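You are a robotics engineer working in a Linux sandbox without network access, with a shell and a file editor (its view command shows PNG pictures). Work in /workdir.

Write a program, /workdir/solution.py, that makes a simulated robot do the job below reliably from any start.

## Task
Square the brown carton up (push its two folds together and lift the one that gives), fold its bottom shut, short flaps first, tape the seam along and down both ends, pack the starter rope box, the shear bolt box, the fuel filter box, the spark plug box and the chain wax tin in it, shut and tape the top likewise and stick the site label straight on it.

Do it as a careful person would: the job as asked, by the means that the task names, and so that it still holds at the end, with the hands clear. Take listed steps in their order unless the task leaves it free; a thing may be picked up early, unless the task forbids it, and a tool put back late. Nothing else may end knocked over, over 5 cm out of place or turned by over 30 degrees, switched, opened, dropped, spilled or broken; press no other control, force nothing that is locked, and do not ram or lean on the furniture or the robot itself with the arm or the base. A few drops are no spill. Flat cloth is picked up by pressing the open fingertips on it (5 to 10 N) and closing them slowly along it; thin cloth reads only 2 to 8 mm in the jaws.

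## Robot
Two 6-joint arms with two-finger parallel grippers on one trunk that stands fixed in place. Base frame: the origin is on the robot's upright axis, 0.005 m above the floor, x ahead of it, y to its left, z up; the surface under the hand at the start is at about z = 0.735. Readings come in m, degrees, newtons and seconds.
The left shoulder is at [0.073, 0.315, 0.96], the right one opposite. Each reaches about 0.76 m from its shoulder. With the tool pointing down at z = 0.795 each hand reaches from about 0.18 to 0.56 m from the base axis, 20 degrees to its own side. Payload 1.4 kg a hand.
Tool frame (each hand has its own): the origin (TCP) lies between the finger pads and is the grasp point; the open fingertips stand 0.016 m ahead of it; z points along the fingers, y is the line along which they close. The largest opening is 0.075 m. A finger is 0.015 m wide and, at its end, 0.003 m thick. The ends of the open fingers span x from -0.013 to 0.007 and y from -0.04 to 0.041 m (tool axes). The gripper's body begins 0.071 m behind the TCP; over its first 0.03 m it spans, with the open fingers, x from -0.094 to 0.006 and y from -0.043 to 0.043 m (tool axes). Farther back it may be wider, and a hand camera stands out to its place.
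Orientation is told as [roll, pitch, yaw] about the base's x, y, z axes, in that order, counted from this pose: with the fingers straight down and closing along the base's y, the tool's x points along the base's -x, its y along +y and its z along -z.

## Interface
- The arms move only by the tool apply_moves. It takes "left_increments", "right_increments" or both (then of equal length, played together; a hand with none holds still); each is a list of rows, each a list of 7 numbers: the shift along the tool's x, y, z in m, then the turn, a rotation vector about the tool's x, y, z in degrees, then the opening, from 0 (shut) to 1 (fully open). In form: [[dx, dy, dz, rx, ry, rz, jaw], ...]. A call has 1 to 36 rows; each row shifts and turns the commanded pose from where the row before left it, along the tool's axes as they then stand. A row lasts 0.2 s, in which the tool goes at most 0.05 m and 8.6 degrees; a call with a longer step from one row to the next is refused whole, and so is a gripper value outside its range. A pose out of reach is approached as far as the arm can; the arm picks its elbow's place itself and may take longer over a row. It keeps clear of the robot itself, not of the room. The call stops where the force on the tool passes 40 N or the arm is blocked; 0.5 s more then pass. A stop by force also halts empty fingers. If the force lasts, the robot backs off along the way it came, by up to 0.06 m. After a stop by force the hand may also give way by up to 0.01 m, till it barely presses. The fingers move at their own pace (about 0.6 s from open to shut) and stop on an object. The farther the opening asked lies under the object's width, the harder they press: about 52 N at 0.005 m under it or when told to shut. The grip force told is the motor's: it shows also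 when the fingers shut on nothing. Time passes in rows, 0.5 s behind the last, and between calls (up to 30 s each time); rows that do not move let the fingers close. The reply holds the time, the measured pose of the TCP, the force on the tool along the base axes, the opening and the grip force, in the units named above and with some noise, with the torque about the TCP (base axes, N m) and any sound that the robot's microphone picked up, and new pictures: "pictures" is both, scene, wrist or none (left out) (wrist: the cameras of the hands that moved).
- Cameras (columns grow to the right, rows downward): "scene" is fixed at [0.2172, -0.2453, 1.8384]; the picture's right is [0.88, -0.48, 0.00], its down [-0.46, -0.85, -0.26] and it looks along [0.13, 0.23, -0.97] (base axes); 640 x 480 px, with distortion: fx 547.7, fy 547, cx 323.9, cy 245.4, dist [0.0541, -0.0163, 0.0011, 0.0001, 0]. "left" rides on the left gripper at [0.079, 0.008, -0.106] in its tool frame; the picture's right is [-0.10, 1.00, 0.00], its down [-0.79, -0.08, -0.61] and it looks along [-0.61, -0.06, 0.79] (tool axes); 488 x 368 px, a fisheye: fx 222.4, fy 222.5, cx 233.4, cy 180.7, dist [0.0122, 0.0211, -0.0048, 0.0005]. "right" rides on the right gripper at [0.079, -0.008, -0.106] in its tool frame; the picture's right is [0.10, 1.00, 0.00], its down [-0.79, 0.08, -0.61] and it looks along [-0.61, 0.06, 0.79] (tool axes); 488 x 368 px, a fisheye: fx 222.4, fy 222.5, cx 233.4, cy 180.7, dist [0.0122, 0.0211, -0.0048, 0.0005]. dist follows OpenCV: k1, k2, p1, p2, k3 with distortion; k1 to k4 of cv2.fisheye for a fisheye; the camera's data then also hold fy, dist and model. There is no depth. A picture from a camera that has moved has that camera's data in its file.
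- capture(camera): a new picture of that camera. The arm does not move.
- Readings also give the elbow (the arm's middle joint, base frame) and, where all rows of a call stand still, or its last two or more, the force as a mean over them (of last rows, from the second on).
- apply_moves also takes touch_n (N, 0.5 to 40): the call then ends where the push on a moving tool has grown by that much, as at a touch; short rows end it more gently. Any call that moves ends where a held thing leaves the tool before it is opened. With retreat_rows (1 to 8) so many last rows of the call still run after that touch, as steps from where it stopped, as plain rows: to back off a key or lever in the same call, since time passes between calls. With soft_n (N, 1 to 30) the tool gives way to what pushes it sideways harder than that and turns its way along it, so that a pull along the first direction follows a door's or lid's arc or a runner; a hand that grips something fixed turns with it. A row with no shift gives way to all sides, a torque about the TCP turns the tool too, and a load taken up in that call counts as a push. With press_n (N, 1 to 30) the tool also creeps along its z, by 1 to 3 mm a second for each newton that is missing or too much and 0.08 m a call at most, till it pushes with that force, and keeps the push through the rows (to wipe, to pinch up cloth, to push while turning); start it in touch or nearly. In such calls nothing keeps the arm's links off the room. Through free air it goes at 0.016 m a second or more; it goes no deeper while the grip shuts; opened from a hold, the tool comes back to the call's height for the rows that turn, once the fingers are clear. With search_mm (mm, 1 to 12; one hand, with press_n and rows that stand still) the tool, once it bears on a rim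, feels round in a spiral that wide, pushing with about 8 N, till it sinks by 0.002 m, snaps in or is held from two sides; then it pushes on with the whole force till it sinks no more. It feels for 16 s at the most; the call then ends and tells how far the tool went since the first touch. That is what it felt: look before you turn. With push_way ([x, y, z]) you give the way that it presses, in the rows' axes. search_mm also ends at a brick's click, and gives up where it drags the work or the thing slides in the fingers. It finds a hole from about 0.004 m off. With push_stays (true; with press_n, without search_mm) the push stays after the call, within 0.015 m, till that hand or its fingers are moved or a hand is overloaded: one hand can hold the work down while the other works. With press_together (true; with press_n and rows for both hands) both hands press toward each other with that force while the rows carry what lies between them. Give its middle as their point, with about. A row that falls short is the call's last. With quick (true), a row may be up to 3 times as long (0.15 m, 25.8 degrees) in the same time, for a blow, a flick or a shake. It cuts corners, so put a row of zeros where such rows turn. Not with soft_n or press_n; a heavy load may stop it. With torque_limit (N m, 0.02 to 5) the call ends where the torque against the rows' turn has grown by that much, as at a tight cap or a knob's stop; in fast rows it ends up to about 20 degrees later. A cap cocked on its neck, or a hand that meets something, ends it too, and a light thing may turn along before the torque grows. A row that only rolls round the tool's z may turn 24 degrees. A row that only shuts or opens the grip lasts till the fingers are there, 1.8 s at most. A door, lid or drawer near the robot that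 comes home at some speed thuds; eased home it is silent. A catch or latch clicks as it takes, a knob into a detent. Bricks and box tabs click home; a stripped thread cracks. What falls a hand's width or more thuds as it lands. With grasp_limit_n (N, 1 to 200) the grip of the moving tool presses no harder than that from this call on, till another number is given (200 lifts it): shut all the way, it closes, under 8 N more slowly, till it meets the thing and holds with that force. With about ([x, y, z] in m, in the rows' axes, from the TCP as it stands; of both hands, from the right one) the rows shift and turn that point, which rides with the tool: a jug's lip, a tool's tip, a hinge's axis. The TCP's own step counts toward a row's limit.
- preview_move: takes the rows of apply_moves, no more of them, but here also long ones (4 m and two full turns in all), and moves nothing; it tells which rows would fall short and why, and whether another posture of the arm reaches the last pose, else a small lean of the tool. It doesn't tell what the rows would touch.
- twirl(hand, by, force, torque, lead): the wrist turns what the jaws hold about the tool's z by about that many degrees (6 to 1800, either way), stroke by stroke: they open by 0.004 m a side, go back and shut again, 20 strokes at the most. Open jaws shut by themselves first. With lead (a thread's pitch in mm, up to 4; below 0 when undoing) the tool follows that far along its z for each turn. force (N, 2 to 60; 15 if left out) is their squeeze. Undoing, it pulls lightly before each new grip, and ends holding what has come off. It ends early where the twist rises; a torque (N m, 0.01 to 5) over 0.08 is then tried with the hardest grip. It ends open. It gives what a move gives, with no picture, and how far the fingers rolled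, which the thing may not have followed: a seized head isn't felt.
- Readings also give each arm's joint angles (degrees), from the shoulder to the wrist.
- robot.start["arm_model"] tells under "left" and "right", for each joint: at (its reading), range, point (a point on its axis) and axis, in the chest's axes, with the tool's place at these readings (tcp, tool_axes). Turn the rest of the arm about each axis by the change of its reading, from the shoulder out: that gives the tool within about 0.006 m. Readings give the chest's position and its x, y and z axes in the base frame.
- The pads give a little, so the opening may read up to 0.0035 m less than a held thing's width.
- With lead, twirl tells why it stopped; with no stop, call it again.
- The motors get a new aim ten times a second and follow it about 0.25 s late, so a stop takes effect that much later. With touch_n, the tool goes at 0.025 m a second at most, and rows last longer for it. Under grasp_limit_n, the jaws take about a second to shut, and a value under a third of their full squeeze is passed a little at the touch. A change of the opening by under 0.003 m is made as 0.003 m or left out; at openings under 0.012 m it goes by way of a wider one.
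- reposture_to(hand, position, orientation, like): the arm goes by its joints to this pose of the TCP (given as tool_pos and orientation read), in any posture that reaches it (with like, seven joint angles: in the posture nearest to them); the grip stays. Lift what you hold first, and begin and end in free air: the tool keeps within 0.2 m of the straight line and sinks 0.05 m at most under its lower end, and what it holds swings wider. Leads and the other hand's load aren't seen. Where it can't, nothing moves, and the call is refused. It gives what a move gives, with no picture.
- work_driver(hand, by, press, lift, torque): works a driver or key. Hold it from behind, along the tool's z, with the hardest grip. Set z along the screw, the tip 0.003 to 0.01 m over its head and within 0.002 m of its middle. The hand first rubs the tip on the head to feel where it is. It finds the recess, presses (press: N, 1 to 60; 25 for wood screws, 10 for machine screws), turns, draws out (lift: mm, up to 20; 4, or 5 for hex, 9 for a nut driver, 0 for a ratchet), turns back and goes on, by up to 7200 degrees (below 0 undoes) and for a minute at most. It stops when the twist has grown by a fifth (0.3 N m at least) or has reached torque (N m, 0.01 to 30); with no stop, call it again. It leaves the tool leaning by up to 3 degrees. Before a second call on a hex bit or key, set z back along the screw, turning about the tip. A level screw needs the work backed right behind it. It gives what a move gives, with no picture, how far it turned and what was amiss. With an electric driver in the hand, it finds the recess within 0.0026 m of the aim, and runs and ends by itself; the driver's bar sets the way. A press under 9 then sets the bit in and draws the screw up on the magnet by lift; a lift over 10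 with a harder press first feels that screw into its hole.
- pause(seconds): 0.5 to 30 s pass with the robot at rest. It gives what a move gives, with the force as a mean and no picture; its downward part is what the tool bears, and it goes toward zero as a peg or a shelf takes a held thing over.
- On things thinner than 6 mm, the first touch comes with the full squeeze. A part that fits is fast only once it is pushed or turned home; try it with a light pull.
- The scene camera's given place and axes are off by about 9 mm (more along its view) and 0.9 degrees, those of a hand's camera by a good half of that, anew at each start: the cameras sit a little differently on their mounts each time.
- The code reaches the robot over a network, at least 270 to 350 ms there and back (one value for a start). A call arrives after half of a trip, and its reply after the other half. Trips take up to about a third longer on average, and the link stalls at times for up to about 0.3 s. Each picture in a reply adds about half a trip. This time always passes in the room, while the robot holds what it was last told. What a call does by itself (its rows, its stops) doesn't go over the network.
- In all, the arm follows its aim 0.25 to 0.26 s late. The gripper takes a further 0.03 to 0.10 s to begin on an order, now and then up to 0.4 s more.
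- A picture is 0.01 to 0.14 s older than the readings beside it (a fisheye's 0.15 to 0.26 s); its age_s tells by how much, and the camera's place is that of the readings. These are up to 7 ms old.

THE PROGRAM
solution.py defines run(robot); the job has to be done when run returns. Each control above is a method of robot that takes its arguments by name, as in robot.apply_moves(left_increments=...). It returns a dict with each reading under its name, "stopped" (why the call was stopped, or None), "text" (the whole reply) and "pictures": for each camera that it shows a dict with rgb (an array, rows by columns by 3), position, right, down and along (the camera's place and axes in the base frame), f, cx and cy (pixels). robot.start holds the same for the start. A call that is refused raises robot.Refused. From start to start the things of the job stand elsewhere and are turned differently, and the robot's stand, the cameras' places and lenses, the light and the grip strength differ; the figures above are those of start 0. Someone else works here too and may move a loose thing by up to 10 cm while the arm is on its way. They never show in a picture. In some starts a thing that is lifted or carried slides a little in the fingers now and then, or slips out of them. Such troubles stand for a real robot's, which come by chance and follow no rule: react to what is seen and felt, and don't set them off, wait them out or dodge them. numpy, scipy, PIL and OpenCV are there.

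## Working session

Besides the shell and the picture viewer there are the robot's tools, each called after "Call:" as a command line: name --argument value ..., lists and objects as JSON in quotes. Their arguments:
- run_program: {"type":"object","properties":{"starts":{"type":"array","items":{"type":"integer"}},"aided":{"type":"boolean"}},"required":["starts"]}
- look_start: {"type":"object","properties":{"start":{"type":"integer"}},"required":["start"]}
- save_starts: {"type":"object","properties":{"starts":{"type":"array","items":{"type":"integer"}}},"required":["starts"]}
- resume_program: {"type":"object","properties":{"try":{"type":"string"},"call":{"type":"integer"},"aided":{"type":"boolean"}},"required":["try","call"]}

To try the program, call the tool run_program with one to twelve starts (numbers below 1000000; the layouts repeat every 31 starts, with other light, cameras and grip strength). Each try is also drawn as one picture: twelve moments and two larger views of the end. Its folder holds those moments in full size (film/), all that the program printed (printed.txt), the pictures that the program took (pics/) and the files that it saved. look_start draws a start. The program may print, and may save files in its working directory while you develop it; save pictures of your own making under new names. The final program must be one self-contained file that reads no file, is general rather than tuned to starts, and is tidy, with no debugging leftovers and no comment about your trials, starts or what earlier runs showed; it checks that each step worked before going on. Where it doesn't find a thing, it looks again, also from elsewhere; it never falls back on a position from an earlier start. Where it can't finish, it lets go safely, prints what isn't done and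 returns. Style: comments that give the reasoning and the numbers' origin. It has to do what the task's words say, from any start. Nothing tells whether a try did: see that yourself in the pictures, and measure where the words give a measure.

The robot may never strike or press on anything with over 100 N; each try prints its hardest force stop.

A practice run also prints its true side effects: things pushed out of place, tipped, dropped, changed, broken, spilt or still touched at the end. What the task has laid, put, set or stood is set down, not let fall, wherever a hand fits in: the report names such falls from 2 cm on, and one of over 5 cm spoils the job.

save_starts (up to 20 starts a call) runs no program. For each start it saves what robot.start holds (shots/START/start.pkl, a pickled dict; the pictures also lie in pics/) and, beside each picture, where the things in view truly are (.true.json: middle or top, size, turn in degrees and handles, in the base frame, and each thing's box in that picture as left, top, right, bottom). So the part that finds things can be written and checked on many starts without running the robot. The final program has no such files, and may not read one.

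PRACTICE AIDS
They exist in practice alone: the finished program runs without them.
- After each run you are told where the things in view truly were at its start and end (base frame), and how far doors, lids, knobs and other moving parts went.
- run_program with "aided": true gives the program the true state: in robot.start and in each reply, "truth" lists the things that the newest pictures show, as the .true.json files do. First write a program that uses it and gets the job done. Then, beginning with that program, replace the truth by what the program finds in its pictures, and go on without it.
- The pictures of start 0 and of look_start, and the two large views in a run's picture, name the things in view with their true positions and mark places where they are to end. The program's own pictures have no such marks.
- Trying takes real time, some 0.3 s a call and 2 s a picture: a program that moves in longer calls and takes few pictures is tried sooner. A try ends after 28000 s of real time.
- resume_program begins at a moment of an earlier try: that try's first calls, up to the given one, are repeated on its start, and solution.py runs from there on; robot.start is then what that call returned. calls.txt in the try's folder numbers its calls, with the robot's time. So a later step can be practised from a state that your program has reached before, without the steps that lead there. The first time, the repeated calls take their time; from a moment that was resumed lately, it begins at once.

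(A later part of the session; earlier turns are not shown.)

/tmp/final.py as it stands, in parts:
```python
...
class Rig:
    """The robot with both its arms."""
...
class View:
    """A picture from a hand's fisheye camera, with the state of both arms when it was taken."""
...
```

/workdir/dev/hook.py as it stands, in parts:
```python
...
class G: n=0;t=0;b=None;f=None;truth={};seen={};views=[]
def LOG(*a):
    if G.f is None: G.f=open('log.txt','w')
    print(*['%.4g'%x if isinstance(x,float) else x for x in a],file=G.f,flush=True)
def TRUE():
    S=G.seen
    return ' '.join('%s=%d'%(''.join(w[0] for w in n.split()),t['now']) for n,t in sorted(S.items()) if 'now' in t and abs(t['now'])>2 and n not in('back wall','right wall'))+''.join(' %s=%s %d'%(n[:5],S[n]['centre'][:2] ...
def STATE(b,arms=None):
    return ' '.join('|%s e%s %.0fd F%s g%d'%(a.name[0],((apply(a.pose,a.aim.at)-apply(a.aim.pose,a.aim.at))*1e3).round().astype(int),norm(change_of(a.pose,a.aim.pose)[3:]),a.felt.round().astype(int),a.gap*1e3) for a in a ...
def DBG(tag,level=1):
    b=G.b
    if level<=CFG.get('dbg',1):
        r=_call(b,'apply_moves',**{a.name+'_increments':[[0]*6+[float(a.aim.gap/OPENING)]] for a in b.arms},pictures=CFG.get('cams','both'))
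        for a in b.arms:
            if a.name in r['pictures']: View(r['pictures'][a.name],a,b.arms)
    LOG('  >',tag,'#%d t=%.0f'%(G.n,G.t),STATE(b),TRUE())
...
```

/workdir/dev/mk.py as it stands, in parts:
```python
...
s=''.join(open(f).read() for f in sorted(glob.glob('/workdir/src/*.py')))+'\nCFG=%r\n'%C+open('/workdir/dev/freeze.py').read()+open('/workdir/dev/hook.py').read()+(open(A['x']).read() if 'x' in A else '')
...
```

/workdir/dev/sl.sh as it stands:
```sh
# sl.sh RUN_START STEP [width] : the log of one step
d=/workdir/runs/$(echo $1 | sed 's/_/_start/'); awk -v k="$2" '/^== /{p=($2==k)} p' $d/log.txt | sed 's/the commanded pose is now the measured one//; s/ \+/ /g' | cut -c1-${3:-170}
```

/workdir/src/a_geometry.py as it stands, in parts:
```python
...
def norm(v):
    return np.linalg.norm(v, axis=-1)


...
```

```bash
cd /workdir; cat src/i_squaring.py
```

```text
# ---------------------------------------------------------------- squaring the carton up

# The carton lies on one long wall. Its left fold stays on the table; the right one rises. Shut
# fingertips hardly slide on card or table, so they land first, push only then, and follow the card.
# As the tube goes over to the left it is slid to the right, so that it stays above where it lay.
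SLIDE = 0.085
NEARLY_FLAT = 18  # up to this angle the tube opens only under a hard push
SQUARE_ENOUGH = 77  # from here the short flaps push the walls square as they go down
# A crease springs back by some 50 degrees: from 135 to about square. The stages give the corner's
# angle, the share of the slide, and how hard the right fold is pushed to the left and down.
SQUARING = [(42, 0, 10, 2.8), (55, 0, 7, 2.5), (70, 0, 4.5, 2), (80, 0, 4, 2), (88, 0.4, 3.5, 2),
            (100, 1, 3, 2), (107, 1, 3, 7), (120, 1, 2, 8), *[(145, 1, 1, 9)] * 12, (120, 1, 0, 3), (100, 1, 0, 0)]


def diagonal(corner):
    """From the left fold's hinge to the right one's."""
    return np.array([LONG + SHORT * cos(corner), 0, SHORT * sin(corner)])


def left_fold(pose, corner=2):
    """A frame on the table under the lying carton's left fold, x to the right and y away."""
    return pose @ shift(-diagonal(corner)[0] / 2)


def squaring_paths(frame, goal, corner, arm):
    """On the flat carton a push has a lever of only 3 mm to open it, and none at all if it bears on
    the card's outer edges. So each hand pokes its fold with one corner of its tips, tilted such that
    this is as high as the hinge when they stand on the table: 4 mm on the left, 9 mm on the right.
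    The right hand is open, so that its other finger can bear down on the tube once it leans over."""
    stages = [(max(angle, corner), between(frame, goal, share), np.array([push, 0, press]))
              for angle, share, push, press in SQUARING]

    def stopping(pitch, lean):
        def at(there, x, z, force=NO_FORCE):
            return touching(there, [x, 0, z], hand(0 * Z, 103, pitch, lean), [0.006, -0.002, TIP], force)
        # The tips stand on the table while the wall is a ramp; later the hand draws back from it.
        x = -0.004 - CARD * sin(corner)
        return [at(frame, x, 0.08), *[at(frame, x, 0.003)] * 2,
                *(at(there, x, 0.003, push[0] * (X - Z) / 2 - 2 * Z) if angle < 80 else
                  at(there, -0.007 - 0.0024 * max(angle - 100, 0), 0.012, push[0] * X * (angle < 110))
                  for angle, there, push in stages), at(goal, -0.04, 0.07)]

    def pushing(pitch, lean):
        gap = 0.017 / sin(lean) / cos(pitch)  # the upper tip is 17 mm higher than the lower one

        def at(there, angle, x, z=0.0, force=NO_FORCE):
            return touching(there, diagonal(angle) + [x, 0, CARD * (angle < NEARLY_FLAT) + z],
                            hand(0 * Z, 103, pitch, lean), [-0.009, -gap / 2, TIP], force, gap)
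        flat = corner < NEARLY_FLAT
        return [at(frame, corner, 0.012, 0.08), at(frame, 2, 0.007) if flat else at(frame, corner, 0.019),
                at(frame, corner, -0.008 * flat),
                *(at(there, angle, 0, 0, -push) for angle, there, push in stages),
                at(goal, 80, 0.03, 0.05)]

    if arm.side > 0:
        paths = [stopping(pitch, -44) for pitch in (20, 10, 30, 40)]
    else:
        paths = [pushing(*tilt) for tilt in ((32, 24), (34, 17), (29, 30))]
    return [(k / 1000, path) for k, path in enumerate(paths)]


def sliding_paths(start, end, arm):
    """A fingertip grips the card about three times as well as the table does."""
    for pitch, out, far in itertools.product((20, 30, 40, 5), (0.15, 0.11), (-0.03, 0.03)):
        def on(frame, height, force=NO_FORCE):
            return touching(frame, [-out * arm.side, far, 0.013 + height], hand(0 * Z, 90, pitch), force=force)
        drag = 1.2 * unit(change_of(start, end)[:3]) - 2 * Z
        yield abs(pitch - 20) / 1e4 + (0.15 - out) / 50, [
            on(start, 0.09), on(start, 0), on(start, 0, -2 * Z), on(end, 0, drag), on(end, 0), on(end, 0.07)]


def squaring_needs(bench):
    fold = left_fold(np.eye(4))
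    return [Need(arm, squaring_paths(fold, fold @ shift(SLIDE), 2, arm)) for arm in bench.arms]


def place_to_square_up(bench):
    """Where the flat carton should lie for both hands to have room at its folds, and one to raise it."""
    carton, blocks, across = bench.carton, bench.fixtures(), turn(Z, CROSSWISE)
    tube = carton.at(left_fold(across) @ shift(SLIDE + LONG / 2))
    tube.corner = 90
    needs = squaring_needs(bench)
    pinches = pinching_needs(bench, tube, across)

    def room_for(pose):
        # The near flaps may hang over the table's edge, but not the walls.
        spare = standing_room(bench, carton, [pose], overhang=0.055)[0] + 0.005
        if spare > 0:
            spare = min(spare, room_at(pose, needs, blocks) - 0.003)
        return min(spare, max(room_at(pose, [need], blocks) for need in pinches)) if spare > 0 else spare

    changes = itertools.product(np.arange(-5, 6) * 0.02, np.arange(-5, 3) * 0.025, (0, -8, 8))
    return choose([(np.hypot(x, y) / 50 + abs(yaw) / 8000 + 0.004 * bool(x or y or yaw),
                    carton.pose @ placed(x, y, 0, yaw)) for x, y, yaw in changes], room_for,
                  "square the carton up")


def make_room(bench):
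    """Put aside what lies round the carton, and slide it to where it can be squared up."""
    carton = bench.carton
    for _ in range(4):
        pose = place_to_square_up(bench)
        LOG('  slide', change_of(carton.pose, pose)[[0, 1, 5]])
        make_way(bench, [hull(carton, pose, -0.003)], pose, squaring_needs(bench))
        if np.allclose(pose, carton.pose):
            return
        bench.move(bench.reach_for_carton(lambda arm: sliding_paths(carton.pose, pose, arm),
                                          "slide the carton"), speed=0.06)
        carton.pose = pose
        bench.find(carton, bench.look())


def break_open(bench, stop, poke):
    """Push the flat carton's folds together and lift the right one. The card first comes up as one
    stiff plate, and gives at 12 to 20 N. Tells whether it did."""
    left, right = bench.arms
    way = bench.carton.pose[:3, :3]
    bench.move({arm: [arm.aim._replace(force=-3.5 * Z)] for arm in bench.arms})
    poke = off(poke, (right.pose - right.aim.pose)[2, 3] * Z, way @ [-2, 0, -1])
    bench.move({right: [off(poke, 0.015 * way[:, 0]), poke]}, speed=0.02)

    def squeeze(*stages):
        """The left tips bear on the table, whose friction takes half the push."""
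        with contextlib.suppress(Failed):  # a jolt, as in bend_over
            bench.move({left: [stop._replace(force=way @ (force * (X - Z) / 2 - 2 * Z)) for _, force in stages],
                        right: [off(poke, way @ (fold - flat), -force * way @ unit(fold))
                                for fold, force in stages]}, speed=0.05)
        return norm(left.tip - right.tip)

    flat = diagonal(bench.carton.corner)
    raised = unit(diagonal(36)) * norm(flat)
    rigid = squeeze((flat, 6), (raised, 7))
    gave = (bench.carton.corner > AJAR  # then it has given before
            or any(squeeze((raised, force)) < rigid - 0.008 for force in range(11, 27, 3)))
    LOG('gave', gave, norm(bench.right.aim.force), STATE(bench))
    if not gave:
        squeeze((raised, 7), (flat, 6), (flat, 0))
    return gave


def bend_over(bench, paths):
    """As the fold opens under the fingertip, a jolt may stop the call. The tube then stays between
    the hands, which go on from the stage that they have reached."""
    for _ in range(4):
        stage = np.argmin([norm((aim.pose - bench.right.pose)[:3, 3]) for aim in paths[bench.right][:-3]])
        with contextlib.suppress(Failed):
            return bench.move({arm: path[stage:] for arm, path in paths.items()}, speed=0.06)
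    raise Failed("the carton jams")


def square_up(bench):
    """Open the tube, and bend it so far past square that it springs back to square."""
    carton = bench.carton
    if carton.corner < NEARLY_FLAT:
        make_room(bench)
    goal = left_fold(carton.pose, carton.corner) @ shift(SLIDE * (carton.corner < 45))
    paths = bench.reach_for_carton(
        lambda arm: squaring_paths(left_fold(carton.pose, carton.corner), goal, carton.corner, arm),
        "square the carton up")
    bench.move({arm: path[:2] for arm, path in paths.items()}, speed=0.06, grasp_limit_n=200)
    flat = carton.corner < NEARLY_FLAT
    if not flat or break_open(bench, *(path[2] for path in paths.values())):
        bend_over(bench, {arm: path[2 + flat:] for arm, path in paths.items()})
        carton.corner, carton.pose = 85, goal @ shift(diagonal(85)[0] / 2)
    else:
        bench.move({arm: path[1::-1] for arm, path in paths.items()}, speed=0.06)
    bench.find(carton, bench.look())
    if carton.corner < SQUARE_ENOUGH:
        raise Failed("the carton does not stay square")
```

```bash
cd /workdir; cat dev/mk.py | head -120; grep -ho "passed its limit at [0-9]* N" runs/1[3-5]*/log.txt | sort | uniq -c
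```

```text
# mk.py [from=RUN_startS:STEP] [stop=K] [dbg=N] [x=extra.py]  -> solution.py (dev build)
import sys,glob,pickle
A=dict(a.split('=') for a in sys.argv[1:]);C={k:int(v) for k,v in A.items() if k in('stop','dbg','split')}
if 'cams' in A: C['cams']=A['cams']
if 'from' in A:
    r,k=A['from'].split(':');r,s=r.split('_');d=glob.glob('/workdir/runs/%03d_start%s'%(int(r),s))[0];C['src']=d+('/fail.pkl' if k=='f' else '/state%02d.pkl'%int(k));C['first']=int(A.get('first',k))
    print('resume',d.split('/')[-1],pickle.load(open(C['src'],'rb'))[1]['n'])
s=''.join(open(f).read() for f in sorted(glob.glob('/workdir/src/*.py')))+'\nCFG=%r\n'%C+open('/workdir/dev/freeze.py').read()+open('/workdir/dev/hook.py').read()+(open(A['x']).read() if 'x' in A else '')
compile(s,'solution.py','exec');open('/workdir/solution.py','w').write(s)
     18 passed its limit at 40 N
      2 passed its limit at 61 N
```

```bash
cd /workdir; cat dev/hook.py; sed -n '29,66p' runs/154_start195/calls.txt | tr '\n' ';'
```

```text
# ======== dev hook
np.set_printoptions(precision=3,suppress=True,linewidth=220)
class G: n=0;t=0;b=None;f=None;truth={};seen={};views=[]
def LOG(*a):
    if G.f is None: G.f=open('log.txt','w')
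    print(*['%.4g'%x if isinstance(x,float) else x for x in a],file=G.f,flush=True)
def TRUE():
    S=G.seen
    return ' '.join('%s=%d'%(''.join(w[0] for w in n.split()),t['now']) for n,t in sorted(S.items()) if 'now' in t and abs(t['now'])>2 and n not in('back wall','right wall'))+''.join(' %s=%s %d'%(n[:5],S[n]['centre'][:2],S[n]['yaw']) for n in ('brown carton',) if n in S)
def STATE(b,arms=None):
    return ' '.join('|%s e%s %.0fd F%s g%d'%(a.name[0],((apply(a.pose,a.aim.at)-apply(a.aim.pose,a.aim.at))*1e3).round().astype(int),norm(change_of(a.pose,a.aim.pose)[3:]),a.felt.round().astype(int),a.gap*1e3) for a in arms or b.arms)
def DBG(tag,level=1):
    b=G.b
    if level<=CFG.get('dbg',1):
        r=_call(b,'apply_moves',**{a.name+'_increments':[[0]*6+[float(a.aim.gap/OPENING)]] for a in b.arms},pictures=CFG.get('cams','both'))
        for a in b.arms:
            if a.name in r['pictures']: View(r['pictures'][a.name],a,b.arms)
    LOG('  >',tag,'#%d t=%.0f'%(G.n,G.t),STATE(b),TRUE())
_call0=Rig.call
def _call(s,control,**k):
    G.n+=1
    r=_call0(s,control,**k);G.t=r['t']
    for a in s.arms: a.felt=np.array(r[a.name+'_force'])
    G.seen={t['name'].replace('brown carton ',''):t for t in r.get('truth',[])};G.truth.update(G.seen)
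    odd={a:v for a,v in r.items() if not a.startswith(('left_','right_','chest','left joints','right joints','stopped ')) and a not in('t','text','truth','pictures','stops so far') and v}
    if 'scene' in (r.get('pictures') or {}): os.makedirs('views',exist_ok=True);pickle.dump(dict(r['pictures']['scene']),open('views/%03d_scene.pkl'%G.n,'wb'))
    if odd and list(odd)!=['heard'] or 'thud' in str(odd): LOG('  !! #%d'%G.n,odd,STATE(s))
    return r
Rig.call=_call
_move=Rig.move
def _mv(s,paths,speed=.12,rest=0,**k):
    n=CFG.get('split',0);L=max(map(len,paths.values()))
    if not n or speed>.2 or L<=n: return _move(s,paths,speed,rest,**k)
    h=''
    for i in range(0,L,n):
        r=_move(s,{a:p[i:i+n] or p[-1:] for a,p in paths.items()},speed,rest*(i+n>=L),**k);h+=r['heard'];DBG('%d/%d'%(min(i+n,L),L))
    return dict(r,heard=h)
Rig.move=_mv
_vinit=View.__init__
def _vi(s,*a):
    _vinit(s,*a);s.n=G.n;os.makedirs('views',exist_ok=True)
    pickle.dump(dict(s.__dict__,arm=s.arm.name,loads={a.name:tuple(x)[1:] for a,x in s.loads.items()},states={a.name:x for a,x in s.states.items()}),open('views/%03d_%s.pkl'%(G.n,s.arm.name),'wb'))
View.__init__=_vi
_acc=Thing.accept
def _ac(s,f):
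    old=s.pose;r=_acc(s,f)
    if G.n>18 or not r: LOG('  fit #%d'%G.n,s.name,'' if r else 'NO',f.values[:2],np.round(f.values[2:]).astype(int),'m%.2f %d'%(f.match,f.shown),'' if old is None else 'd%s'%np.round(np.r_[(f.values[:2]-old[:2,3])*1e3,wrap(f.values[2]-yaw_of(old))]).astype(int),TRUE() if s.name=='carton' else '')
    return r
Thing.accept=_ac
_finit=Failed.__init__
def _fi(s,*a):
    _finit(s,*a);LOG('  FAILED #%d'%G.n,*a);G.lost=getattr(G,'lost',0)+('nowhere' in a[0])
    if G.lost>1: raise KeyError('lost')
Failed.__init__=_fi
def run(robot):
    import traceback
    first=0;src=CFG.get('src')
    if src:
        class R0: start=pickle.load(open('/workdir/shots/0/start.pkl','rb'))
        b=Bench(R0);b.robot=robot;m=thaw(b,src);G.n=m['n'];first=CFG['first'];G.truth=m.get('truth',{})
    else: b=Bench(robot)
    G.b=b
    try:
        for k,(name,step,*ar) in enumerate(STEPS):
            if k<first: continue
            freeze(b,'state%02d.pkl'%k,n=G.n,truth=G.truth)
            if k>=CFG.get('stop',99): break
            LOG('== %d %s #%d t=%.0f cpu=%.0f'%(k,name,G.n,G.t,time.process_time()));persist(step,b,*ar)
        else: freeze(b,'state%02d.pkl'%(k+1),n=G.n,truth=G.truth)
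        if 'extra' in globals(): extra(b);freeze(b,'state99.pkl',n=G.n,truth=G.truth)
        LOG('== END #%d t=%.0f'%(G.n,G.t))
    except Exception as e:
        LOG(traceback.format_exc() if not isinstance(e,Failed) and getattr(G,"lost",0)<2 else ' <- '.join('%s:%d'%(x.name,x.lineno) for x in traceback.extract_tb(e.__traceback__)[::-1]));freeze(b,'fail.pkl',n=G.n,truth=G.truth);print('FAIL',e)
        CFG['dbg']=9;DBG('fail')
def peek(b,arm,P,ways):
    for yaw,pitch,d in ways:
        aim=Aim(hand(P,yaw,pitch)@turn(Y,-20)@shift(z=-d)@turn(Y,20)@shift(*FINGERTIP-arm.mount[:3,3]),0)
        if room(arm,[aim],b.obstacles()+b.other_arm(arm))>.005: b.travel({arm:aim});b.look([arm]);LOG('peek',G.n,yaw,pitch,d);return
    LOG('no peek')
def INSIDE(b):
    if 'brown carton' not in G.truth: return ''
    c=G.truth['brown carton'];F=placed(*c['centre'][:2],0,c['yaw'])@shift(y=-.077);F=F@turn(Z,180*(F[0,1]<0));z=.96-b.left.shoulder[2,3]
    return ' '.join('%s%s y%d t%s;'%(g.name.split()[1],(apply(inv(F),np.array(t['centre'])-z*Z)*1e3).round().astype(int),wrap(t['yaw']-c['yaw'],180),t.get('tilt','')) for g in b.goods for t in [G.seen.get(g.name)] if t and norm(np.array(t['centre'][:2])-F[:2,3])<.13)
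29 100.2 s apply_moves;30 101.2 s apply_moves;31 104.2 s apply_moves;32 105.2 s apply_moves;33 107.1 s apply_moves;34 110.1 s apply_moves;35 111.4 s apply_moves;36 112.5 s apply_moves;37 121.1 s apply_moves;38 127.1 s apply_moves;39 128.2 s apply_moves;40 132.4 s apply_moves;41 134.4 s apply_moves;42 136.1 s reposture_to;43 137.2 s reposture_to;44 140.3 s apply_moves;45 141.4 s apply_moves;46 144.2 s apply_moves;47 145.3 s apply_moves;48 147.1 s apply_moves;49 150.2 s apply_moves;50 151.4 s apply_moves;51 152.5 s apply_moves;52 153.5 s apply_moves;53 154.6 s apply_moves;54 156.2 s apply_moves;55 157.3 s reposture_to;56 158.3 s reposture_to;57 161.8 s apply_moves;58 162.8 s reposture_to;59 163.9 s reposture_to;60 166.1 s apply_moves;61 167.2 s reposture_to;62 168.2 s reposture_to;63 170.2 s apply_moves;64 171.3 s reposture_to;65 172.4 s reposture_to;66 180.5 s apply_moves;
```

```bash
cd /workdir; cat > /tmp/x.py <<'E'
_m2=Rig.move
def _mv2(s,paths,speed=.12,rest=0,**k):
    if sys._getframe(1).f_code.co_name in ('squeeze','break_open'):
        try:
            r=_m2(s,paths,speed,rest,pictures='wrist',**k)
            for a in s.arms:
                if a.name in r['pictures']: View(r['pictures'][a.name],a,s.arms)
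            LOG('   sq #%d'%G.n,STATE(s),TRUE(),'%.1f'%(1e3*norm(s.left.tip-s.right.tip)));return r
        except Failed:
            DBG('stop',0);raise
    return _m2(s,paths,speed,rest,**k)
Rig.move=_mv2
E
python3 dev/mk.py from=154_195:1 stop=2 dbg=0 x=/tmp/x.py; grep -h "^gave" runs/15[124]_*/log.txt | cut -c1-110
```

```text
resume 154_start195 18
gave True 17 |l e[-1 -4 -3] 0d F[5 6 9] g0 |r e[ 1 57 14] 14d F[-2 -8  4] g70
gave True 17 |l e[-1  1 -4] 1d F[ 5  8 12] g0 |r e[-12  25  -3] 6d F[ -3 -12   6] g50
gave True 14 |l e[-3  1 -3] 1d F[-6 10 12] g0 |r e[-21  23  -6] 7d F[  4 -12   8] g70
gave True 11 |l e[-3  1 -3] 0d F[2 6 6] g0 |r e[-12  42  10] 10d F[-2  0  1] g49
gave True 20 |l e[-3  0 -2] 1d F[ 0 10 13] g0 |r e[-24  60  13] 17d F[-2 -5  2] g49
gave True 17 |l e[-2 -1 -3] 0d F[-1  9 11] g0 |r e[-24  60  25] 14d F[ 0 -5  2] g49
gave True 14 |l e[-1 -1 -1] 0d F[-2  8 10] g0 |r e[-20  19  -8] 5d F[  0 -11   4] g70
gave True 14 |l e[-3  0 -3] 1d F[1 6 9] g0 |r e[-17  26  -5] 7d F[  1 -12   6] g49
gave True 17 |l e[-3 -5 -1] 1d F[-2  8 12] g0 |r e[-19  18   3] 5d F[  4 -13   8] g70
gave True 17 |l e[-5  0 -3] 1d F[1 8 9] g0 |r e[-27  49   7] 14d F[ 0 -6  4] g50
gave True 17 |l e[-5 -3 -3] 1d F[ 2  8 12] g0 |r e[-15  40   6] 10d F[-1 -8  5] g49
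gave True 17 |l e[-1 -1  0] 1d F[-9 13 15] g0 |r e[-28  44  11] 12d F[  5 -10  10] g71
gave True 14 |l e[-4 -1 -3] 0d F[ 0  6 10] g0 |r e[-15  22  -5] 5d F[  1 -11   6] g49
gave True 14 |l e[-1  0 -2] 0d F[-4 10 12] g0 |r e[-16  12  -7] 4d F[  4 -13   6] g49
gave True 17 |l e[ 0  2 -3] 1d F[ 1 10  9] g0 |r e[-13  25  -1] 6d F[ -2 -12   7] g71
gave True 17 |l e[-2  1 -4] 1d F[3 8 8] g0 |r e[-14  65  20] 15d F[-2 -4  2] g70
gave True 14 |l e[-2 -1 -3] 0d F[0 7 9] g0 |r e[-16  11  -8] 4d F[  1 -13   6] g50
gave True 14 |l e[-2  1 -2] 1d F[-4 11 12] g0 |r e[-15  11  -9] 3d F[  0 -12   4] g49
gave True 14 |l e[-1 -1 -3] 0d F[ 0 10 12] g0 |r e[-16  11 -10] 4d F[  4 -13   6] g71
gave True 14 |l e[-3 -1 -2] 1d F[-4  7  9] g0 |r e[-24  24  -6] 7d F[  2 -10  10] g50
gave True 14 |l e[-3 -3 -2] 0d F[0 9 8] g0 |r e[-13  14  -7] 3d F[ 0 -8  1] g49
gave True 17 |l e[ 0 -1 -2] 0d F[ 2  6 10] g0 |r e[-11  29   8] 7d F[  2 -12   9] g49
gave True 14 |l e[-4  1 -3] 1d F[-3  6  8] g0 |r e[-23  16  -7] 5d F[ 6 -8  6] g50
gave True 14 |l e[ 0  2 -2] 1d F[ 0  9 10] g0 |r e[-17  14  -7] 5d F[  1 -12   5] g49
gave True 17 |l e[-4  0 -1] 1d F[-4 10 13] g0 |r e[-15  11  -7] 3d F[  3 -15   6] g71
gave True 14 |l e[-2  0 -1] 0d F[ 0  7 10] g0 |r e[-18  16  -6] 5d F[  1 -11   3] g50
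gave True 14 |l e[-3 -1 -3] 0d F[1 6 9] g0 |r e[-13  11  -5] 3d F[  1 -10   6] g49
gave True 20 |l e[-5 -1 -4] 1d F[-1 11 14] g0 |r e[-34  85  34] 19d F[ 2 -4  3] g49
gave True 14 |l e[-2  1 -2] 1d F[-5  8 13] g0 |r e[-14   8  -8] 3d F[  6 -11   4] g70
gave True 14 |l e[-1  0 -1] 0d F[ 0  6 11] g0 |r e[-14  20  -2] 5d F[ -2 -10   5] g39
gave True 14 |l e[-3 -2 -2] 0d F[-2  7  9] g0 |r e[-13   5  -9] 3d F[  1 -13   4] g70
gave True 14 |l e[ 1  1 -1] 0d F[-1 10 12] g0 |r e[-10  17  -1] 4d F[ -1 -12   6] g39
gave True 20 |l e[-5 -3 -3] 1d F[ 2  7 11] g0 |r e[ 2 78 23] 18d F[-2 -3  2] g70
gave True 17 |l e[-4  1 -4] 1d F[ 2  9 11] g0 |r e[-10  24  -3] 6d F[ -3 -12   6] g49
gave True 14 |l e[-1  0 -2] 0d F[-7 13 20] g0 |r e[-12   8  -7] 3d F[  0 -11  11] g70
gave True 0 |l e[-2 -1 -2] 1d F[0 3 3] g0 |r e[-5  6  0] 2d F[-1 -1  1] g69
gave True 17 |l e[-4  1 -3] 0d F[ 1 10 10] g0 |r e[-10  22   2] 6d F[ -4 -12   6] g49
gave True 17 |l e[-4 -2 -3] 1d F[-4  8 13] g0 |r e[-22  58  25] 13d F[-1 -5  3] g49
```

Call:
resume_program --try "154_start195" --call 18 --aided true

```text
start 195: the program ran to its end; ended at 59 s after 1 calls; force stops 0; side effects: none; picture: runs/155_start195/film.png
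truly, at the start (base frame, m): brown carton middle [0.425, -0.078, 0.74], turned -67.0 degrees; starter rope box middle [0.666, 0.333, 0.75], turned -86.0 degrees; brown carton inside top [0.384, -0.096, 0.816], turned -67.0 degrees; shear bolt box middle [0.435, 0.279, 0.753], turned -81.0 degrees; fuel filter box middle [0.534, 0.159, 0.757], turned 98.0 degrees; spark plug box middle [0.409, 0.148, 0.751], turned -103.0 degrees; chain wax tin middle [0.571, -0.554, 0.755], turned 37.0 degrees; site label middle [0.642, 0.148, 0.813], turned -95.0 degrees; brown carton left bottom flap middle [0.334, -0.079, 0.746], turned to 0.0 degrees (shut 90.0, open 0.0); brown carton front bottom flap middle [0.344, -0.113, 0.74], turned to 0.0 degrees (shut 90.0, open 0.0); brown carton left wall middle [0.412, -0.046, 0.746], turned to 2.0 degrees (shut 90.0, open 0.0); brown carton back bottom flap middle [0.403, -0.251, 0.749], turned to 0.0 degrees (shut 90.0, open 0.0); brown carton back wall middle [0.485, -0.216, 0.749], turned to 178.0 degrees (shut 90.0, open 0.0); brown carton left top flap middle [0.49, -0.012, 0.746], turned to 0.0 degrees (shut 90.0, open 0.0); brown carton right bottom flap middle [0.42, -0.282, 0.742], turned to -0.0 degrees (shut 90.0, open 0.0); brown carton front top flap middle [0.507, -0.043, 0.74], turned to 0.0 degrees (shut 90.0, open 0.0)
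truly, at the end (base frame, m): brown carton middle [0.425, -0.078, 0.74], turned -67.0 degrees; starter rope box middle [0.666, 0.333, 0.75], turned -86.0 degrees; brown carton inside top [0.384, -0.096, 0.816], turned -67.0 degrees; shear bolt box middle [0.435, 0.279, 0.753], turned -81.0 degrees; fuel filter box middle [0.534, 0.159, 0.757], turned 98.0 degrees; spark plug box middle [0.409, 0.148, 0.751], turned -103.0 degrees; chain wax tin middle [0.571, -0.554, 0.755], turned 37.0 degrees; site label middle [0.642, 0.148, 0.813], turned -95.0 degrees; brown carton right bottom flap middle [0.42, -0.282, 0.742], turned to -0.0 degrees (shut 90.0, open 0.0); brown carton back bottom flap middle [0.403, -0.251, 0.749], turned to 0.0 degrees (shut 90.0, open 0.0); red tape gun middle [0.486, -0.388, 0.767], turned -13.0 degrees; brown carton right wall middle [0.498, -0.248, 0.742], turned to 2.0 degrees (shut 90.0, open 0.0); brown carton back wall middle [0.485, -0.216, 0.749], turned to 178.0 degrees (shut 90.0, open 0.0); brown carton right top flap middle [0.576, -0.215, 0.742], turned to -0.0 degrees (shut 90.0, open 0.0); brown carton back top flap middle [0.566, -0.181, 0.749], turned to 0.0 degrees (shut 90.0, open 0.0); brown carton front bottom flap middle [0.344, -0.113, 0.74], turned to 0.0 degrees (shut 90.0, open 0.0)
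truly, parts that move: brown carton left bottom flap turns from 90 (shut) to 0 (open) degrees: 0 at the start, 0 to 0 on the way, 0 at the end; brown carton front bottom flap turns from 90 (shut) to 0 (open) degrees: 0 at the start, 0 to 0 on the way, 0 at the end; brown carton left wall turns from 90 (shut) to 0 (open) degrees: 2 at the start, 2 to 2 on the way, 2 at the end; brown carton back bottom flap turns from 90 (shut) to 0 (open) degrees: 0 at the start, 0 to 0 on the way, 0 at the end; brown carton back wall turns from 90 (shut) to 0 (open) degrees: 178 at the start, 178 to 178 on the way, 178 at the end; brown carton left top flap turns from 90 (shut) to 0 (open) degrees: 0 at the start, 0 to 0 on the way, 0 at the end; brown carton right bottom flap turns from 90 (shut) to 0 (open) degrees: -0 at the start, -0 to -0 on the way, -0 at the end; brown carton front top flap turns from 90 (shut) to 0 (open) degrees: 0 at the start, 0 to 0 on the way, 0 at the end
FAIL name 'sys' is not defined
```

```bash
cd /workdir; sed -i '1i import sys' /tmp/x.py; python3 dev/mk.py from=154_195:1 stop=2 dbg=0 x=/tmp/x.py
```

```text
resume 154_start195 18
```

Call:
resume_program --try "154_start195" --call 18 --aided true

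```text
start 195: the program ran to its end; ended at 121 s after 24 calls; force stops 1, the hardest at 40 N; side effects: none; picture: runs/156_start195/film.png
truly, at the start (base frame, m): brown carton middle [0.425, -0.078, 0.74], turned -67.0 degrees; starter rope box middle [0.666, 0.333, 0.75], turned -86.0 degrees; brown carton inside top [0.384, -0.096, 0.816], turned -67.0 degrees; shear bolt box middle [0.435, 0.279, 0.753], turned -81.0 degrees; fuel filter box middle [0.534, 0.159, 0.757], turned 98.0 degrees; spark plug box middle [0.409, 0.148, 0.751], turned -103.0 degrees; chain wax tin middle [0.571, -0.554, 0.755], turned 37.0 degrees; site label middle [0.642, 0.148, 0.813], turned -95.0 degrees; brown carton left bottom flap middle [0.334, -0.079, 0.746], turned to 0.0 degrees (shut 90.0, open 0.0); brown carton front bottom flap middle [0.344, -0.113, 0.74], turned to 0.0 degrees (shut 90.0, open 0.0); brown carton left wall middle [0.412, -0.046, 0.746], turned to 2.0 degrees (shut 90.0, open 0.0); brown carton back bottom flap middle [0.403, -0.251, 0.749], turned to 0.0 degrees (shut 90.0, open 0.0); brown carton back wall middle [0.485, -0.216, 0.749], turned to 178.0 degrees (shut 90.0, open 0.0); brown carton left top flap middle [0.49, -0.012, 0.746], turned to 0.0 degrees (shut 90.0, open 0.0); brown carton right bottom flap middle [0.42, -0.282, 0.742], turned to -0.0 degrees (shut 90.0, open 0.0); brown carton front top flap middle [0.507, -0.043, 0.74], turned to 0.0 degrees (shut 90.0, open 0.0)
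truly, at the end (base frame, m): brown carton middle [0.455, -0.151, 0.74], turned -68.0 degrees; starter rope box middle [0.666, 0.333, 0.75], turned -86.0 degrees; brown carton inside top [0.413, -0.168, 0.816], turned -68.0 degrees; shear bolt box middle [0.435, 0.279, 0.753], turned -81.0 degrees; fuel filter box middle [0.534, 0.159, 0.757], turned 98.0 degrees; spark plug box middle [0.409, 0.148, 0.751], turned -103.0 degrees; chain wax tin middle [0.571, -0.554, 0.755], turned 37.0 degrees; site label middle [0.642, 0.148, 0.813], turned -95.0 degrees; brown carton left wall middle [0.414, -0.051, 0.817], turned to 87.2 degrees (shut 90.0, open 0.0); brown carton left bottom flap middle [0.336, -0.083, 0.816], turned to 0.5 degrees (shut 90.0, open 0.0); brown carton left top flap middle [0.493, -0.019, 0.817], turned to 0.1 degrees (shut 90.0, open 0.0); brown carton right wall middle [0.498, -0.258, 0.816], turned to 87.2 degrees (shut 90.0, open 0.0); brown carton right bottom flap middle [0.419, -0.29, 0.816], turned to -0.7 degrees (shut 90.0, open 0.0); brown carton back wall middle [0.457, -0.158, 0.893], turned to 92.8 degrees (shut 90.0, open 0.0); brown carton back bottom flap middle [0.375, -0.191, 0.893], turned to 0.1 degrees (shut 90.0, open 0.0); brown carton right top flap middle [0.577, -0.227, 0.816], turned to -0.1 degrees (shut 90.0, open 0.0)
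truly, parts that move: brown carton left bottom flap turns from 90 (shut) to 0 (open) degrees: 0 at the start, 0 to 0.5 on the way, 0.5 at the end; brown carton front bottom flap turns from 90 (shut) to 0 (open) degrees: 0 at the start, 0 to 1.1 on the way, 1.1 at the end; brown carton left wall turns from 90 (shut) to 0 (open) degrees: 2 at the start, 2 to 135 on the way, 87.2 at the end; brown carton back bottom flap turns from 90 (shut) to 0 (open) degrees: 0 at the start, 0 to 0.1 on the way, 0.1 at the end; brown carton back wall turns from 90 (shut) to 0 (open) degrees: 178 at the start, 45 to 178 on the way, 92.8 at the end; brown carton left top flap turns from 90 (shut) to 0 (open) degrees: 0 at the start, 0 to 0.1 on the way, 0.1 at the end; brown carton right bottom flap turns from 90 (shut) to 0 (open) degrees: -0 at the start, -0.7 to -0 on the way, -0.7 at the end; brown carton front top flap turns from 90 (shut) to 0 (open) degrees: 0 at the start, 0 to 0 on the way, 0 at the end
```

```bash
cd /workdir; cut -c1-200 runs/156_start195/log.txt
```

```text
== 1 square the carton up #18 t=0 cpu=0
  slide [ 0. -0.  0.]
  park tape gun
  fit #20 tape gun  [ 0.48  -0.384] [-12] m0.70 575 d[1 1 1] 
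  take tape gun |r e[-3  2 -1] 0d F[ 0 -1  2] g21
  down |r e[-4  1  1] 0d F[ 0  0 -2] g21
  fit #28 tape gun  [ 0.363 -0.526] [-71] m0.73 533 d[ 3 -2  0] 
  fit #30 carton  [ 0.448 -0.147] [-67   2  -1   1   1  -2] m0.90 938 d[-2  1  0]  brown=[0.425, -0.078] -67
   sq #32 |l e[-1 -1 -2] 1d F[ 2 -2  1] g0 |r e[-3  1 -2] 0d F[-1  0  6] g69  brown=[0.425, -0.078] -67 352.7
   sq #33 |l e[-1 -1 -2] 0d F[ 1 -1  4] g0 |r e[-1 -1  0] 0d F[ 5 -4 -1] g69  brown=[0.423, -0.072] -67 340.7
   sq #34 |l e[-1  0 -2] 0d F[-3  5  8] g0 |r e[-1  0  1] 0d F[ 4 -7  0] g70  brown=[0.422, -0.068] -67 342.7
   sq #35 |l e[-1  0 -2] 0d F[-4  8 11] g0 |r e[-1  0  0] 0d F[  6 -12   4] g70  brown=[0.422, -0.068] -67 342.5
  !! #36 {'stopped': 'stopped in row 1 (left hand): the force on the tool passed its limit at 40 N (the readings are from after the stop); the commanded pose is now the measured one'} |l e[ 2  2 -1] 1
  FAILED #38 a move ended early (stopped in row 1 (left hand): the force on the tool passed its limit at 40 N (the readings are from after the stop); the commanded pose is now the measured one)
  > stop #39 t=104 |l e[-1  0 -1] 0d F[-2  3  2] g0 |r e[-5  4 -1] 1d F[ 0  0 -1] g69 lw=24 brown=[0.422, -0.071] -68
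gave True 0 |l e[-1  0 -1] 0d F[-2  3  2] g0 |r e[-5  4 -1] 1d F[ 0  0 -1] g69
  fit #42 carton  [ 0.45  -0.157] [-68  85  -1   1   0  -2] m0.90 758 d[-6  6 -1] lw=87 brown=[0.455, -0.151] -68
== END #42 t=120
```

```bash
cd /workdir; sh dev/sl.sh 154_197 5 230; sh dev/sl.sh 154_197 10 200 | head -30; sed -n '1,78p;130,230p' src/l_taping.py
```

```text
== 5 tape the bottom #103 t=354 cpu=42
 fit #105 tape gun [ 0.536 -0.16 ] [5] m0.76 661 d[3 0 0] 
 take tape gun |r e[-2 1 -3] 0d F[ 0 -1 2] g21
 fit #111 carton [0.399 0.009] [-156 87 57 98 52 110] m0.75 1270 d[1 1 0] bbf=52 fbf=52 lbf=94 lw=87 rbf=97 brown=[0.378, 0.08] -156
 gauge #112 tape gun [1.536 0.797 6.785] 0.5254 375.7 True
 shut (18, 48, 14) |l e[-2 -4 -2] 1d F[ 2 0 20] g35 bbf=90 fbf=90 lbf=95 rbf=97 brown=[0.375, 0.075] -158
 start 0 False |r e[-5 -3 -4] 1d F[ 3 2 -5] g21 97 brown=[0.375, 0.075] -158
 far_wall 0 False |r e[ 1 -3 -4] 1d F[ 5 1 -2] g21 97 brown=[0.375, 0.075] -158
 onto_top 0 False |r e[ 1 -1 -2] 0d F[1 0 4] g21 97 brown=[0.375, 0.075] -158
 first_part 0 False |r e[3 0 0] 1d F[-6 0 -7] g21 99 brown=[0.375, 0.075] -158
 FAILED #117 the tape has not caught on the carton
 fit #122 carton [0.375 0.037] [-167 87 59 98 55 110] m0.81 921 d[-24 29 -12] bbf=53 fbf=53 lbf=94 lw=91 rbf=97 brown=[0.359, 0.111] -168
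 FAILED #122 the carton is not where the hands expect it
 spot [ 0.4 -0.025] 18 0.015 
 down |r e[17 2 22] 4d F[ 0 -1 0] g21
 down again |r e[14 1 19] 4d F[ 1 0 -2] g21
 down again |r e[13 0 18] 3d F[ 0 1 -2] g21
 down again |r e[13 1 19] 4d F[-1 -2 -1] g21
 fit #131 tape gun [ 0.661 -0.204] [9] m0.82 507 d[ 7 -1 1] 
 fit #133 carton [0.369 0.037] [-168 87 55 98 55 110] m0.90 705 d[-6 0 -1] bbf=53 fbf=53 lbf=94 lw=91 rbf=97 brown=[0.359, 0.111] -168
 fit #135 carton [ 0.392 -0.022] [-164 88 58 76 56 110] m0.67 832 d[-8 3 -2] bbf=53 fbf=53 lbf=94 lw=91 rbf=97 brown=[0.376, 0.049] -163
 spot [ 0.392 -0.022] 16 0.004868 here
 fit #137 tape gun [ 0.658 -0.207] [9] m0.84 656 d[-3 -3 0] 
 take tape gun |r e[-2 -1 -2] 0d F[-2 0 0] g21
 fit #143 carton [ 0.396 -0.022] [-162 88 61 79 55 112] m0.68 1221 d[ 4 -1 1] bbf=53 fbf=53 lbf=94 lw=91 rbf=97 brown=[0.376, 0.049] -163
 gauge #144 tape gun [-0.468 1.529 4.441] 0.8299 340.8 False
 shut (15, 48, 11) |l e[-2 -3 -1] 1d F[ 1 -1 23] g35 bbf=90 fbf=90 lbf=94 rbf=97 brown=[0.374, 0.049] -163
 start 1 False |r e[ 0 -3 -1] 0d F[ 4 1 -4] g21 97 brown=[0.374, 0.049] -163
 far_wall 1 False |r e[-3 -3 -3] 1d F[ 5 1 -2] g21 97 brown=[0.374, 0.049] -163
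 onto_top 1 False |r e[-4 -2 -2] 0d F[0 0 2] g21 97 brown=[0.374, 0.049] -163
 first_part 0 False |r e[ 3 -2 2] 1d F[-2 0 -6] g21 97 brown=[0.374, 0.049] -163
 along 5 False |r e[ 2 -5 -2] 1d F[2 0 6] g21 97 brown=[0.374, 0.049] -163
 to_edge 1 False |r e[ 1 -2 2] 1d F[ 1 -2 -6] g21 97 brown=[0.375, 0.048] -163
 round_edge 0 False |r e[-2 -4 0] 1d F[-1 0 -3] g21 97 brown=[0.375, 0.048] -163
 near_wall 1 False |r e[0 0 8] 1d F[-4 -3 -2] g21 97 brown=[0.374, 0.048] -163
 tab_end 1 False |r e[1 0 8] 1d F[-5 -2 -2] g21 97 brown=[0.375, 0.048] -163
 cut 0 True |r e[-4 11 16] 3d F[-8 -2 0] g21 97 brown=[0.375, 0.049] -163
 away 0 False |r e[-5 -1 0] 0d F[-1 0 -7] g21 97 brown=[0.375, 0.049] -163
 fit #162 carton [ 0.39 -0.025] [-163 91 90 90 90 90] m0.76 707 d[-6 -3 0] bbf=90 fbf=90 lbf=94 lw=92 rbf=97 brown=[0.375, 0.048] -163
 seam [-35 -6 29 55 70 80 84 89 92 93 93]
 fit #164 carton [ 0.394 -0.017] [19 91 90 90 90 90] m0.84 480 d[5 8 2] bbf=90 fbf=90 lbf=94 lw=92 rbf=97 brown=[0.375, 0.048] -163
 tab #164 [82 79]
 fit #166 carton [ 0.392 -0.02 ] [18 91 90 90 90 90] m0.95 474 d[2 5 0] bbf=90 fbf=90 lbf=94 rbf=97 brown=[0.375, 0.048] -163
 tab #166 [42 52]
== 10 pack the fuel filter box #220 t=722 cpu=73
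 spot [ 0.354 -0.003] -90 0.01146 here
 fit #222 fuel filter box [0.303 0.639] [53] m1.00 336 d[1 1 0] 
 take fuel filter box |l e[-3 -3 -4] 0d F[ 0 -2 0] g39
 !! #228 {'stopped': 'stopped in row 9 (left hand): the held thing left the tool; ', 'heard': 'thud'} |l e[ 184 -159 126] 49d F[-2 0 -2] g16 |r e[-4 -1 -3] 1d F[ 0 -1 0] g37
 FAILED #230 a move ended early (stopped in row 9 (left hand): the held thing left the tool; )
 fit #233 fuel filter box NO [0.497 0.483] [8] m0.00 368 d[0 0 0] 
 fit #233 fuel filter box [0.435 0.57 ] [36] m1.00 224 d[-62 87 28] 
 spot [ 0.354 -0.003] -90 0.01146 here
 fit #235 fuel filter box [0.435 0.571] [36] m1.00 336 d[0 1 0] 
 take fuel filter box |l e[-2 0 -4] 0d F[0 0 0] g39
 fit #242 carton [ 0.354 -0.003] [90 89 1 4 1 7] m0.87 809 d[0 0 0] bbf=90 lw=92 brown=[0.439, -0.005] -90
 gauge #243 fuel filter box [-0.601 2.692 0.221] 1 159.1 False
 down |l e[ 5 -6 3] 2d F[-1 1 2] g39
rope[ 2 37 15] y-2 t3; bolt[-3 38 42] y-1 t3; filter[ 7 -45 22] y0 t3; 0.63798493


# ---------------------------------------------------------------- taping

TAB = 0.046  # the leaflet shows the tape about this far down each end
RIPS = 11  # for the whole strip: a rip is heard for about every 3 cm, and a snap where it parts
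Stroke = namedtuple("Stroke",
                    "start far_wall onto_top first_part along to_edge round_edge near_wall tab_end cut away")
# The gun's slant from the upright has to keep its side plate off the far edge, which a skew helps,
# and its blade and roll off the near one. With cost: the slants at both walls, and the skew.
GUN_TILTS = [((far - 12) / 1500 + (48 - near) / 2000, (far, near, skew))
             for far, skew in ((12, 8), (15, 11), (18, 14)) for near in (48, 43)]


def stroke_for(top, seat, far, near, skew):
    """The roller's way up the far wall, along the seam and down the near wall, where the gun is
    tilted until the blade bites. Pushing round a corner, it would slip back; so it goes free there.
    The tape takes some 5 N to unwind, which holds the roller back by up to 2 cm."""
    def at(x, z, slant, yaw=0.0, push=(0, 0)):
        attitude = turn(Z, yaw) @ turn(X, 90) @ turn(Z, slant - 90) @ inv(seat)
        return touching(top, [x, 0, z], attitude, apply(seat, ROLLER), [push[0], 0, push[1]], None)

    wall, level = LONG / 2 + CARD + ROLLER_RADIUS, CARD + ROLLER_RADIUS - 0.002
    over = 22 + (far - 12) * 1.5
    steep = min(over - 2, 24)  # keeps the handle 2 cm from the left hand
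    tab_end = [at(-wall - 0.002, -TAB, near, 7, (5, 0))] * 2
    return Stroke(
        [off(at(wall + 0.016, 0.045, over + 5, -skew), -0.1 * top[:3, 1]), at(wall + 0.016, 0, far + 6, -skew),
         at(wall + 0.014, -TAB, far + 3, -skew), at(wall - 0.002, -TAB, far, -skew),
         *[at(wall - 0.002, -TAB, far, -skew, (-6.5, 0))] * 2],
        [at(wall - 0.002, -0.025, far + 1, -skew, (-6.5, 0)), at(wall - 0.002, -0.005, far + 5, -skew, (-6, 0)),
         at(wall, 0.006, far + 8, -skew / 2), at(wall, level + 0.012, over + 6)],
        [at(0.087, level + 0.012, over + 2), at(0.086, level, over + 2),
         *[at(0.086, level, over + 2, 0, (0, -5))] * 2],
        [at(0.055, level, steep, 0, (0, -10)), at(0.068, level, steep)],
        [at(0.055, level, steep, 0, (0, -10)), at(-0.095, level, near, 0, (0, -10))],
        [at(-0.104, level, near, 0, (0, -8)), at(-0.104, level, near)],
        [at(-wall - 0.01, level + 0.004, near, 3), at(-wall - 0.012, -0.018, near, 7),
         *[at(-wall - 0.002, -0.014, near + 4, 7, (2, 0))] * 2],  # a wall met early stands the gun up
        [at(-wall - 0.002, -0.012, near, 7, (4.5, 0)), *tab_end],
        tab_end,
        [at(-wall, -TAB, 34, 3, (5, 0)), at(-wall - 0.005, -TAB - 0.003, 22, 0, (4, 0))],
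        [at(-wall - 0.005, -TAB, 22), at(-wall - 0.03, -TAB, 22), at(-wall - 0.025, 0.04, 32)])


def pressing(frame, place, yaw, pitch, force, gap=0.0):
    """The fingertips' front corners bear down on a place; they aim 3 mm under it, to be sure to touch."""
    return touching(frame, place - 0.003 * Z, hand(0 * Z, yaw, pitch), [0.006, 0, TIP], -force * Z, gap)


def shutting_paths(top):
    """The open fingers land on both long flaps, on the near half of the seam, and close as they press
    them down. The creases take some 10 N; 20 N give the table the grip to stand the gun's push."""
    for yaw, pitch in [*itertools.product((-40, -30, -50), (40, 48)), (-30, 32)]:
        def at(angle, force, height=0.0):
            y, z = apply(turn(X, angle), [0, CARD, 0.06])[1:]
            gap = min((SHORT + 2 * y - 0.003) / cos(yaw), OPENING)
            return pressing(top, [-0.062, 0, z + height], yaw, pitch, force, gap)
        yield (abs(yaw + 40) + abs(pitch - 40)) / 5000, [
            at(48, 0, 0.05), at(48, 0), *(at(angle, (angle - 48) / 4) for angle in range(55, 91, 7)), at(90, 20)]


def steadying_paths(top):
    """A fingertip bears on the taped part of the left flap."""
    for yaw, pitch in itertools.product((-75, -60, -90, -45), (38, 48, 28)):
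        def at(height, force=0):
            return pressing(top, [0.025, 0.045, CARD + height], yaw, pitch, force)
        yield (abs(yaw + 75) + abs(pitch - 38)) / 5000, [
            off(at(0.05), 0.05 * top[:3, 1]), at(0.02), at(0), at(0, 20)]


def stroke_paths(top, seat):
    return [(cost, sum(stroke_for(top, seat, *tilt), [])) for cost, tilt in GUN_TILTS]


def taping_needs(bench, height):
    top, load = shift(z=height), bench.gun.as_load(Gun.grasp(), np.eye(4))
    return [Need(bench.right, stroke_paths(top, load.seat), load),
    blocks = bench.obstacles(carton, bench.gun)
    take_for(bench, bench.gun, lambda load: best_room(right, stroke_paths(ahead(carton.top), load.seat), blocks, load))

    def gun_tilt():
        def room_for(tilt):
            return room(right, sum(stroke_for(ahead(carton.top), right.load.seat, *tilt), []), blocks)
        return choose(GUN_TILTS, room_for, "run the tape gun")

    shut = bench.reach_for(carton, lambda: {
        left: choose_path(left, shutting_paths(ahead(carton.top)), blocks, "hold the flaps shut"),
        right: stroke_for(ahead(carton.top), right.load.seat, *gun_tilt()).start})[left]
    gauge(bench, right)
    top, tilt = ahead(carton.top), gun_tilt()
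    steady = choose_path(left, steadying_paths(top), blocks, "hold the carton")

    def roll(part, feel=0 * Z, dodges=(), leeway=0.015):
        """Do a part of the stroke. Where it ends against the carton, that tells its place. If it ends
        too high or low, the roller has met an edge, and the part is done again a little aside."""
        nonlocal top
        heard = bench.move({right: getattr(stroke_for(top, right.load.seat, *tilt), part)}, speed=0.045)["heard"]
        LOG('  ', part, heard.count("rip"), "snap" in heard, STATE(bench, [right]), TRUE()[-28:])
        if dodges and not -0.015 < right.miss[2] < leeway:
            top = top @ shift(dodges[0])
            return heard + roll(part, feel, dodges[1:], leeway)
        if norm(right.miss) > 0.04:
            raise Failed("the tape gun is held up")
        top = top @ shift(*feel * (right.miss @ top[:3, :3]))
        return heard

    bench.move({left: shut}, speed=0.05, grasp_limit_n=200)
    LOG('   shut', tilt, STATE(bench, [left]), TRUE())
    top = shift(*left.miss[:2] * (not carton.taped)) @ top  # by the flaps it drags the carton along
    first = roll("start", X, [0.012]) + roll("far_wall")
    middle = roll("onto_top", Z, [-0.012]) + roll("first_part")
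    if "rip" not in middle:
        raise Failed("the tape has not caught on the carton")
    carton.become(carton.shut())
    # The roller holds the flaps while the left hand gets out of its way and comes down behind it.
    way_out = [(0, 0, 0), (-0.005, 0, 0.013), (-0.015, 0.1, 0.02)]
    bench.move({left: [*(off(shut[-1], top[:3, :3] @ way) for way in way_out), steady[0]]})
    middle += roll("along")
    bench.move({left: steady}, speed=0.06)
    middle += roll("to_edge") + roll("round_edge", X, [-0.012] * 2, 0.003)
    last = roll("near_wall", X)
    if (first + middle + last).count("rip") < RIPS:  # the tab is still short
        top = top @ shift(z=-0.012)
        last += roll("tab_end")
    last += roll("cut") + roll("away")
    bench.move({left: steady[::-1]})
    aside = Aim(right.links(right.joints - [20, 10, 0, 0, 0, 0])[-1])  # or the gun would hide the near wall
    if room(right, [aside], bench.obstacles()) > 0:
        bench.move({right: [aside]})
    if not seam_is_covered(bench):
        raise Failed("a part of the seam is bare")
    if (first.count("rip") < 2 or (first + middle + last).count("rip") < RIPS - 1
            or "snap" in middle or "snap" not in last):
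        raise Failed("the tape has not run from end to end in one piece")
    if not all(tab_is_down(bench, end) for end in (1, -1)):
        raise Failed("the tape does not go down both ends")


def lay_gun_down(bench, anywhere):
    """Back to where it lay, give or take a little; for the time being, another place will do."""
    gun, carton = bench.gun, bench.carton
    places = [(np.hypot(x, y) / 5, gun.home @ shift(x, y)) for x, y in itertools.product((0, -0.015, 0.015), repeat=2)]
    load = gun.as_load(gun.grasp(), np.eye(4))
    homeward = swept_by(gun.arm, lowering(gun.home, load), load)
    if anywhere:
        places += [(cost + AMPLE, pose) for cost, pose in parking_places(bench, gun)]
    elif distance_to(homeward, balls_on(carton.blocks())) < -0.004:
        bring(bench, LENGTHWISE, [], label_needs(bench, carton.top[2, 3]), homeward)
    put(bench, gun, places)
    astray = change_of(gun.home, gun.pose)
    if not anywhere and (norm(astray[:3]) > 0.033 or norm(astray[3:]) > 18):  # well inside 5 cm and 30 degrees
        raise Failed("the tape gun is not back in its place")
```

```bash
cd /workdir; for d in runs/1{33,37,41,44,45,47,49,51,52,54}_start*; do awk -v d=$(basename $d) '/^  take /{t=$2" "$3} /!! #.*(held thing left|thud)/{ match($0,/row [0-9]+/); r=substr($0,RSTART,RLENGTH); print d, t, r, ($0~/thud/?"THUD":"")}' $d/log.txt; done | awk '{printf "%s; ", $0} END{print NR}'
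```

```text
133_start43 fuel filter row 3 ; 133_start43 tape gun row 13 ; 133_start53 tape gun row 14 ; 133_start54 tape gun row 12 THUD; 133_start58 starter rope row 9 ; 133_start61 tape gun row 14 ; 133_start73 starter rope row 5 ; 137_start63 starter rope row 5 ; 137_start63 chain wax row 5 ; 137_start64 fuel filter row 9 ; 137_start65 chain wax row 7 ; 141_start77 spark plug row 5 ; 141_start77 spark plug row 5 ; 141_start82 tape gun row 6 ; 141_start88 starter rope row 21 THUD; 141_start99 spark plug row 4 ; 144_start109 tape gun row 19 THUD; 144_start110 spark plug row 19 THUD; 144_start118 spark plug row 5 ; 144_start120 chain wax row 1 ; 145_start121 tape gun row 6 ; 145_start121 tape gun row 5 ; 145_start128 tape gun row 1 ; 145_start132 spark plug row 10 ; 147_start140 tape gun row 10 ; 147_start142 tape gun row 6 ; 147_start145 starter rope row 5 ; 147_start148 shear bolt row 21 ; 149_start150 chain wax row 8 ; 149_start156 fuel filter row 5 ; 149_start157 chain wax row 5 ; 151_start162 spark plug row 21 ; 151_start167 tape gun row 7 ; 151_start170 starter rope row 7 ; 151_start171 spark plug row 5 ; 151_start172 tape gun row 6 ; 152_start178 starter rope row 5 ; 152_start178 spark plug row 5 ; 154_start187 fuel filter row 1 ; 154_start196 tape gun row 7 ; 154_start197 fuel filter row 9 THUD; 41
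```

```bash
cd /workdir; python3 dev/mk.py dbg=0
```

```text
(no output)
```

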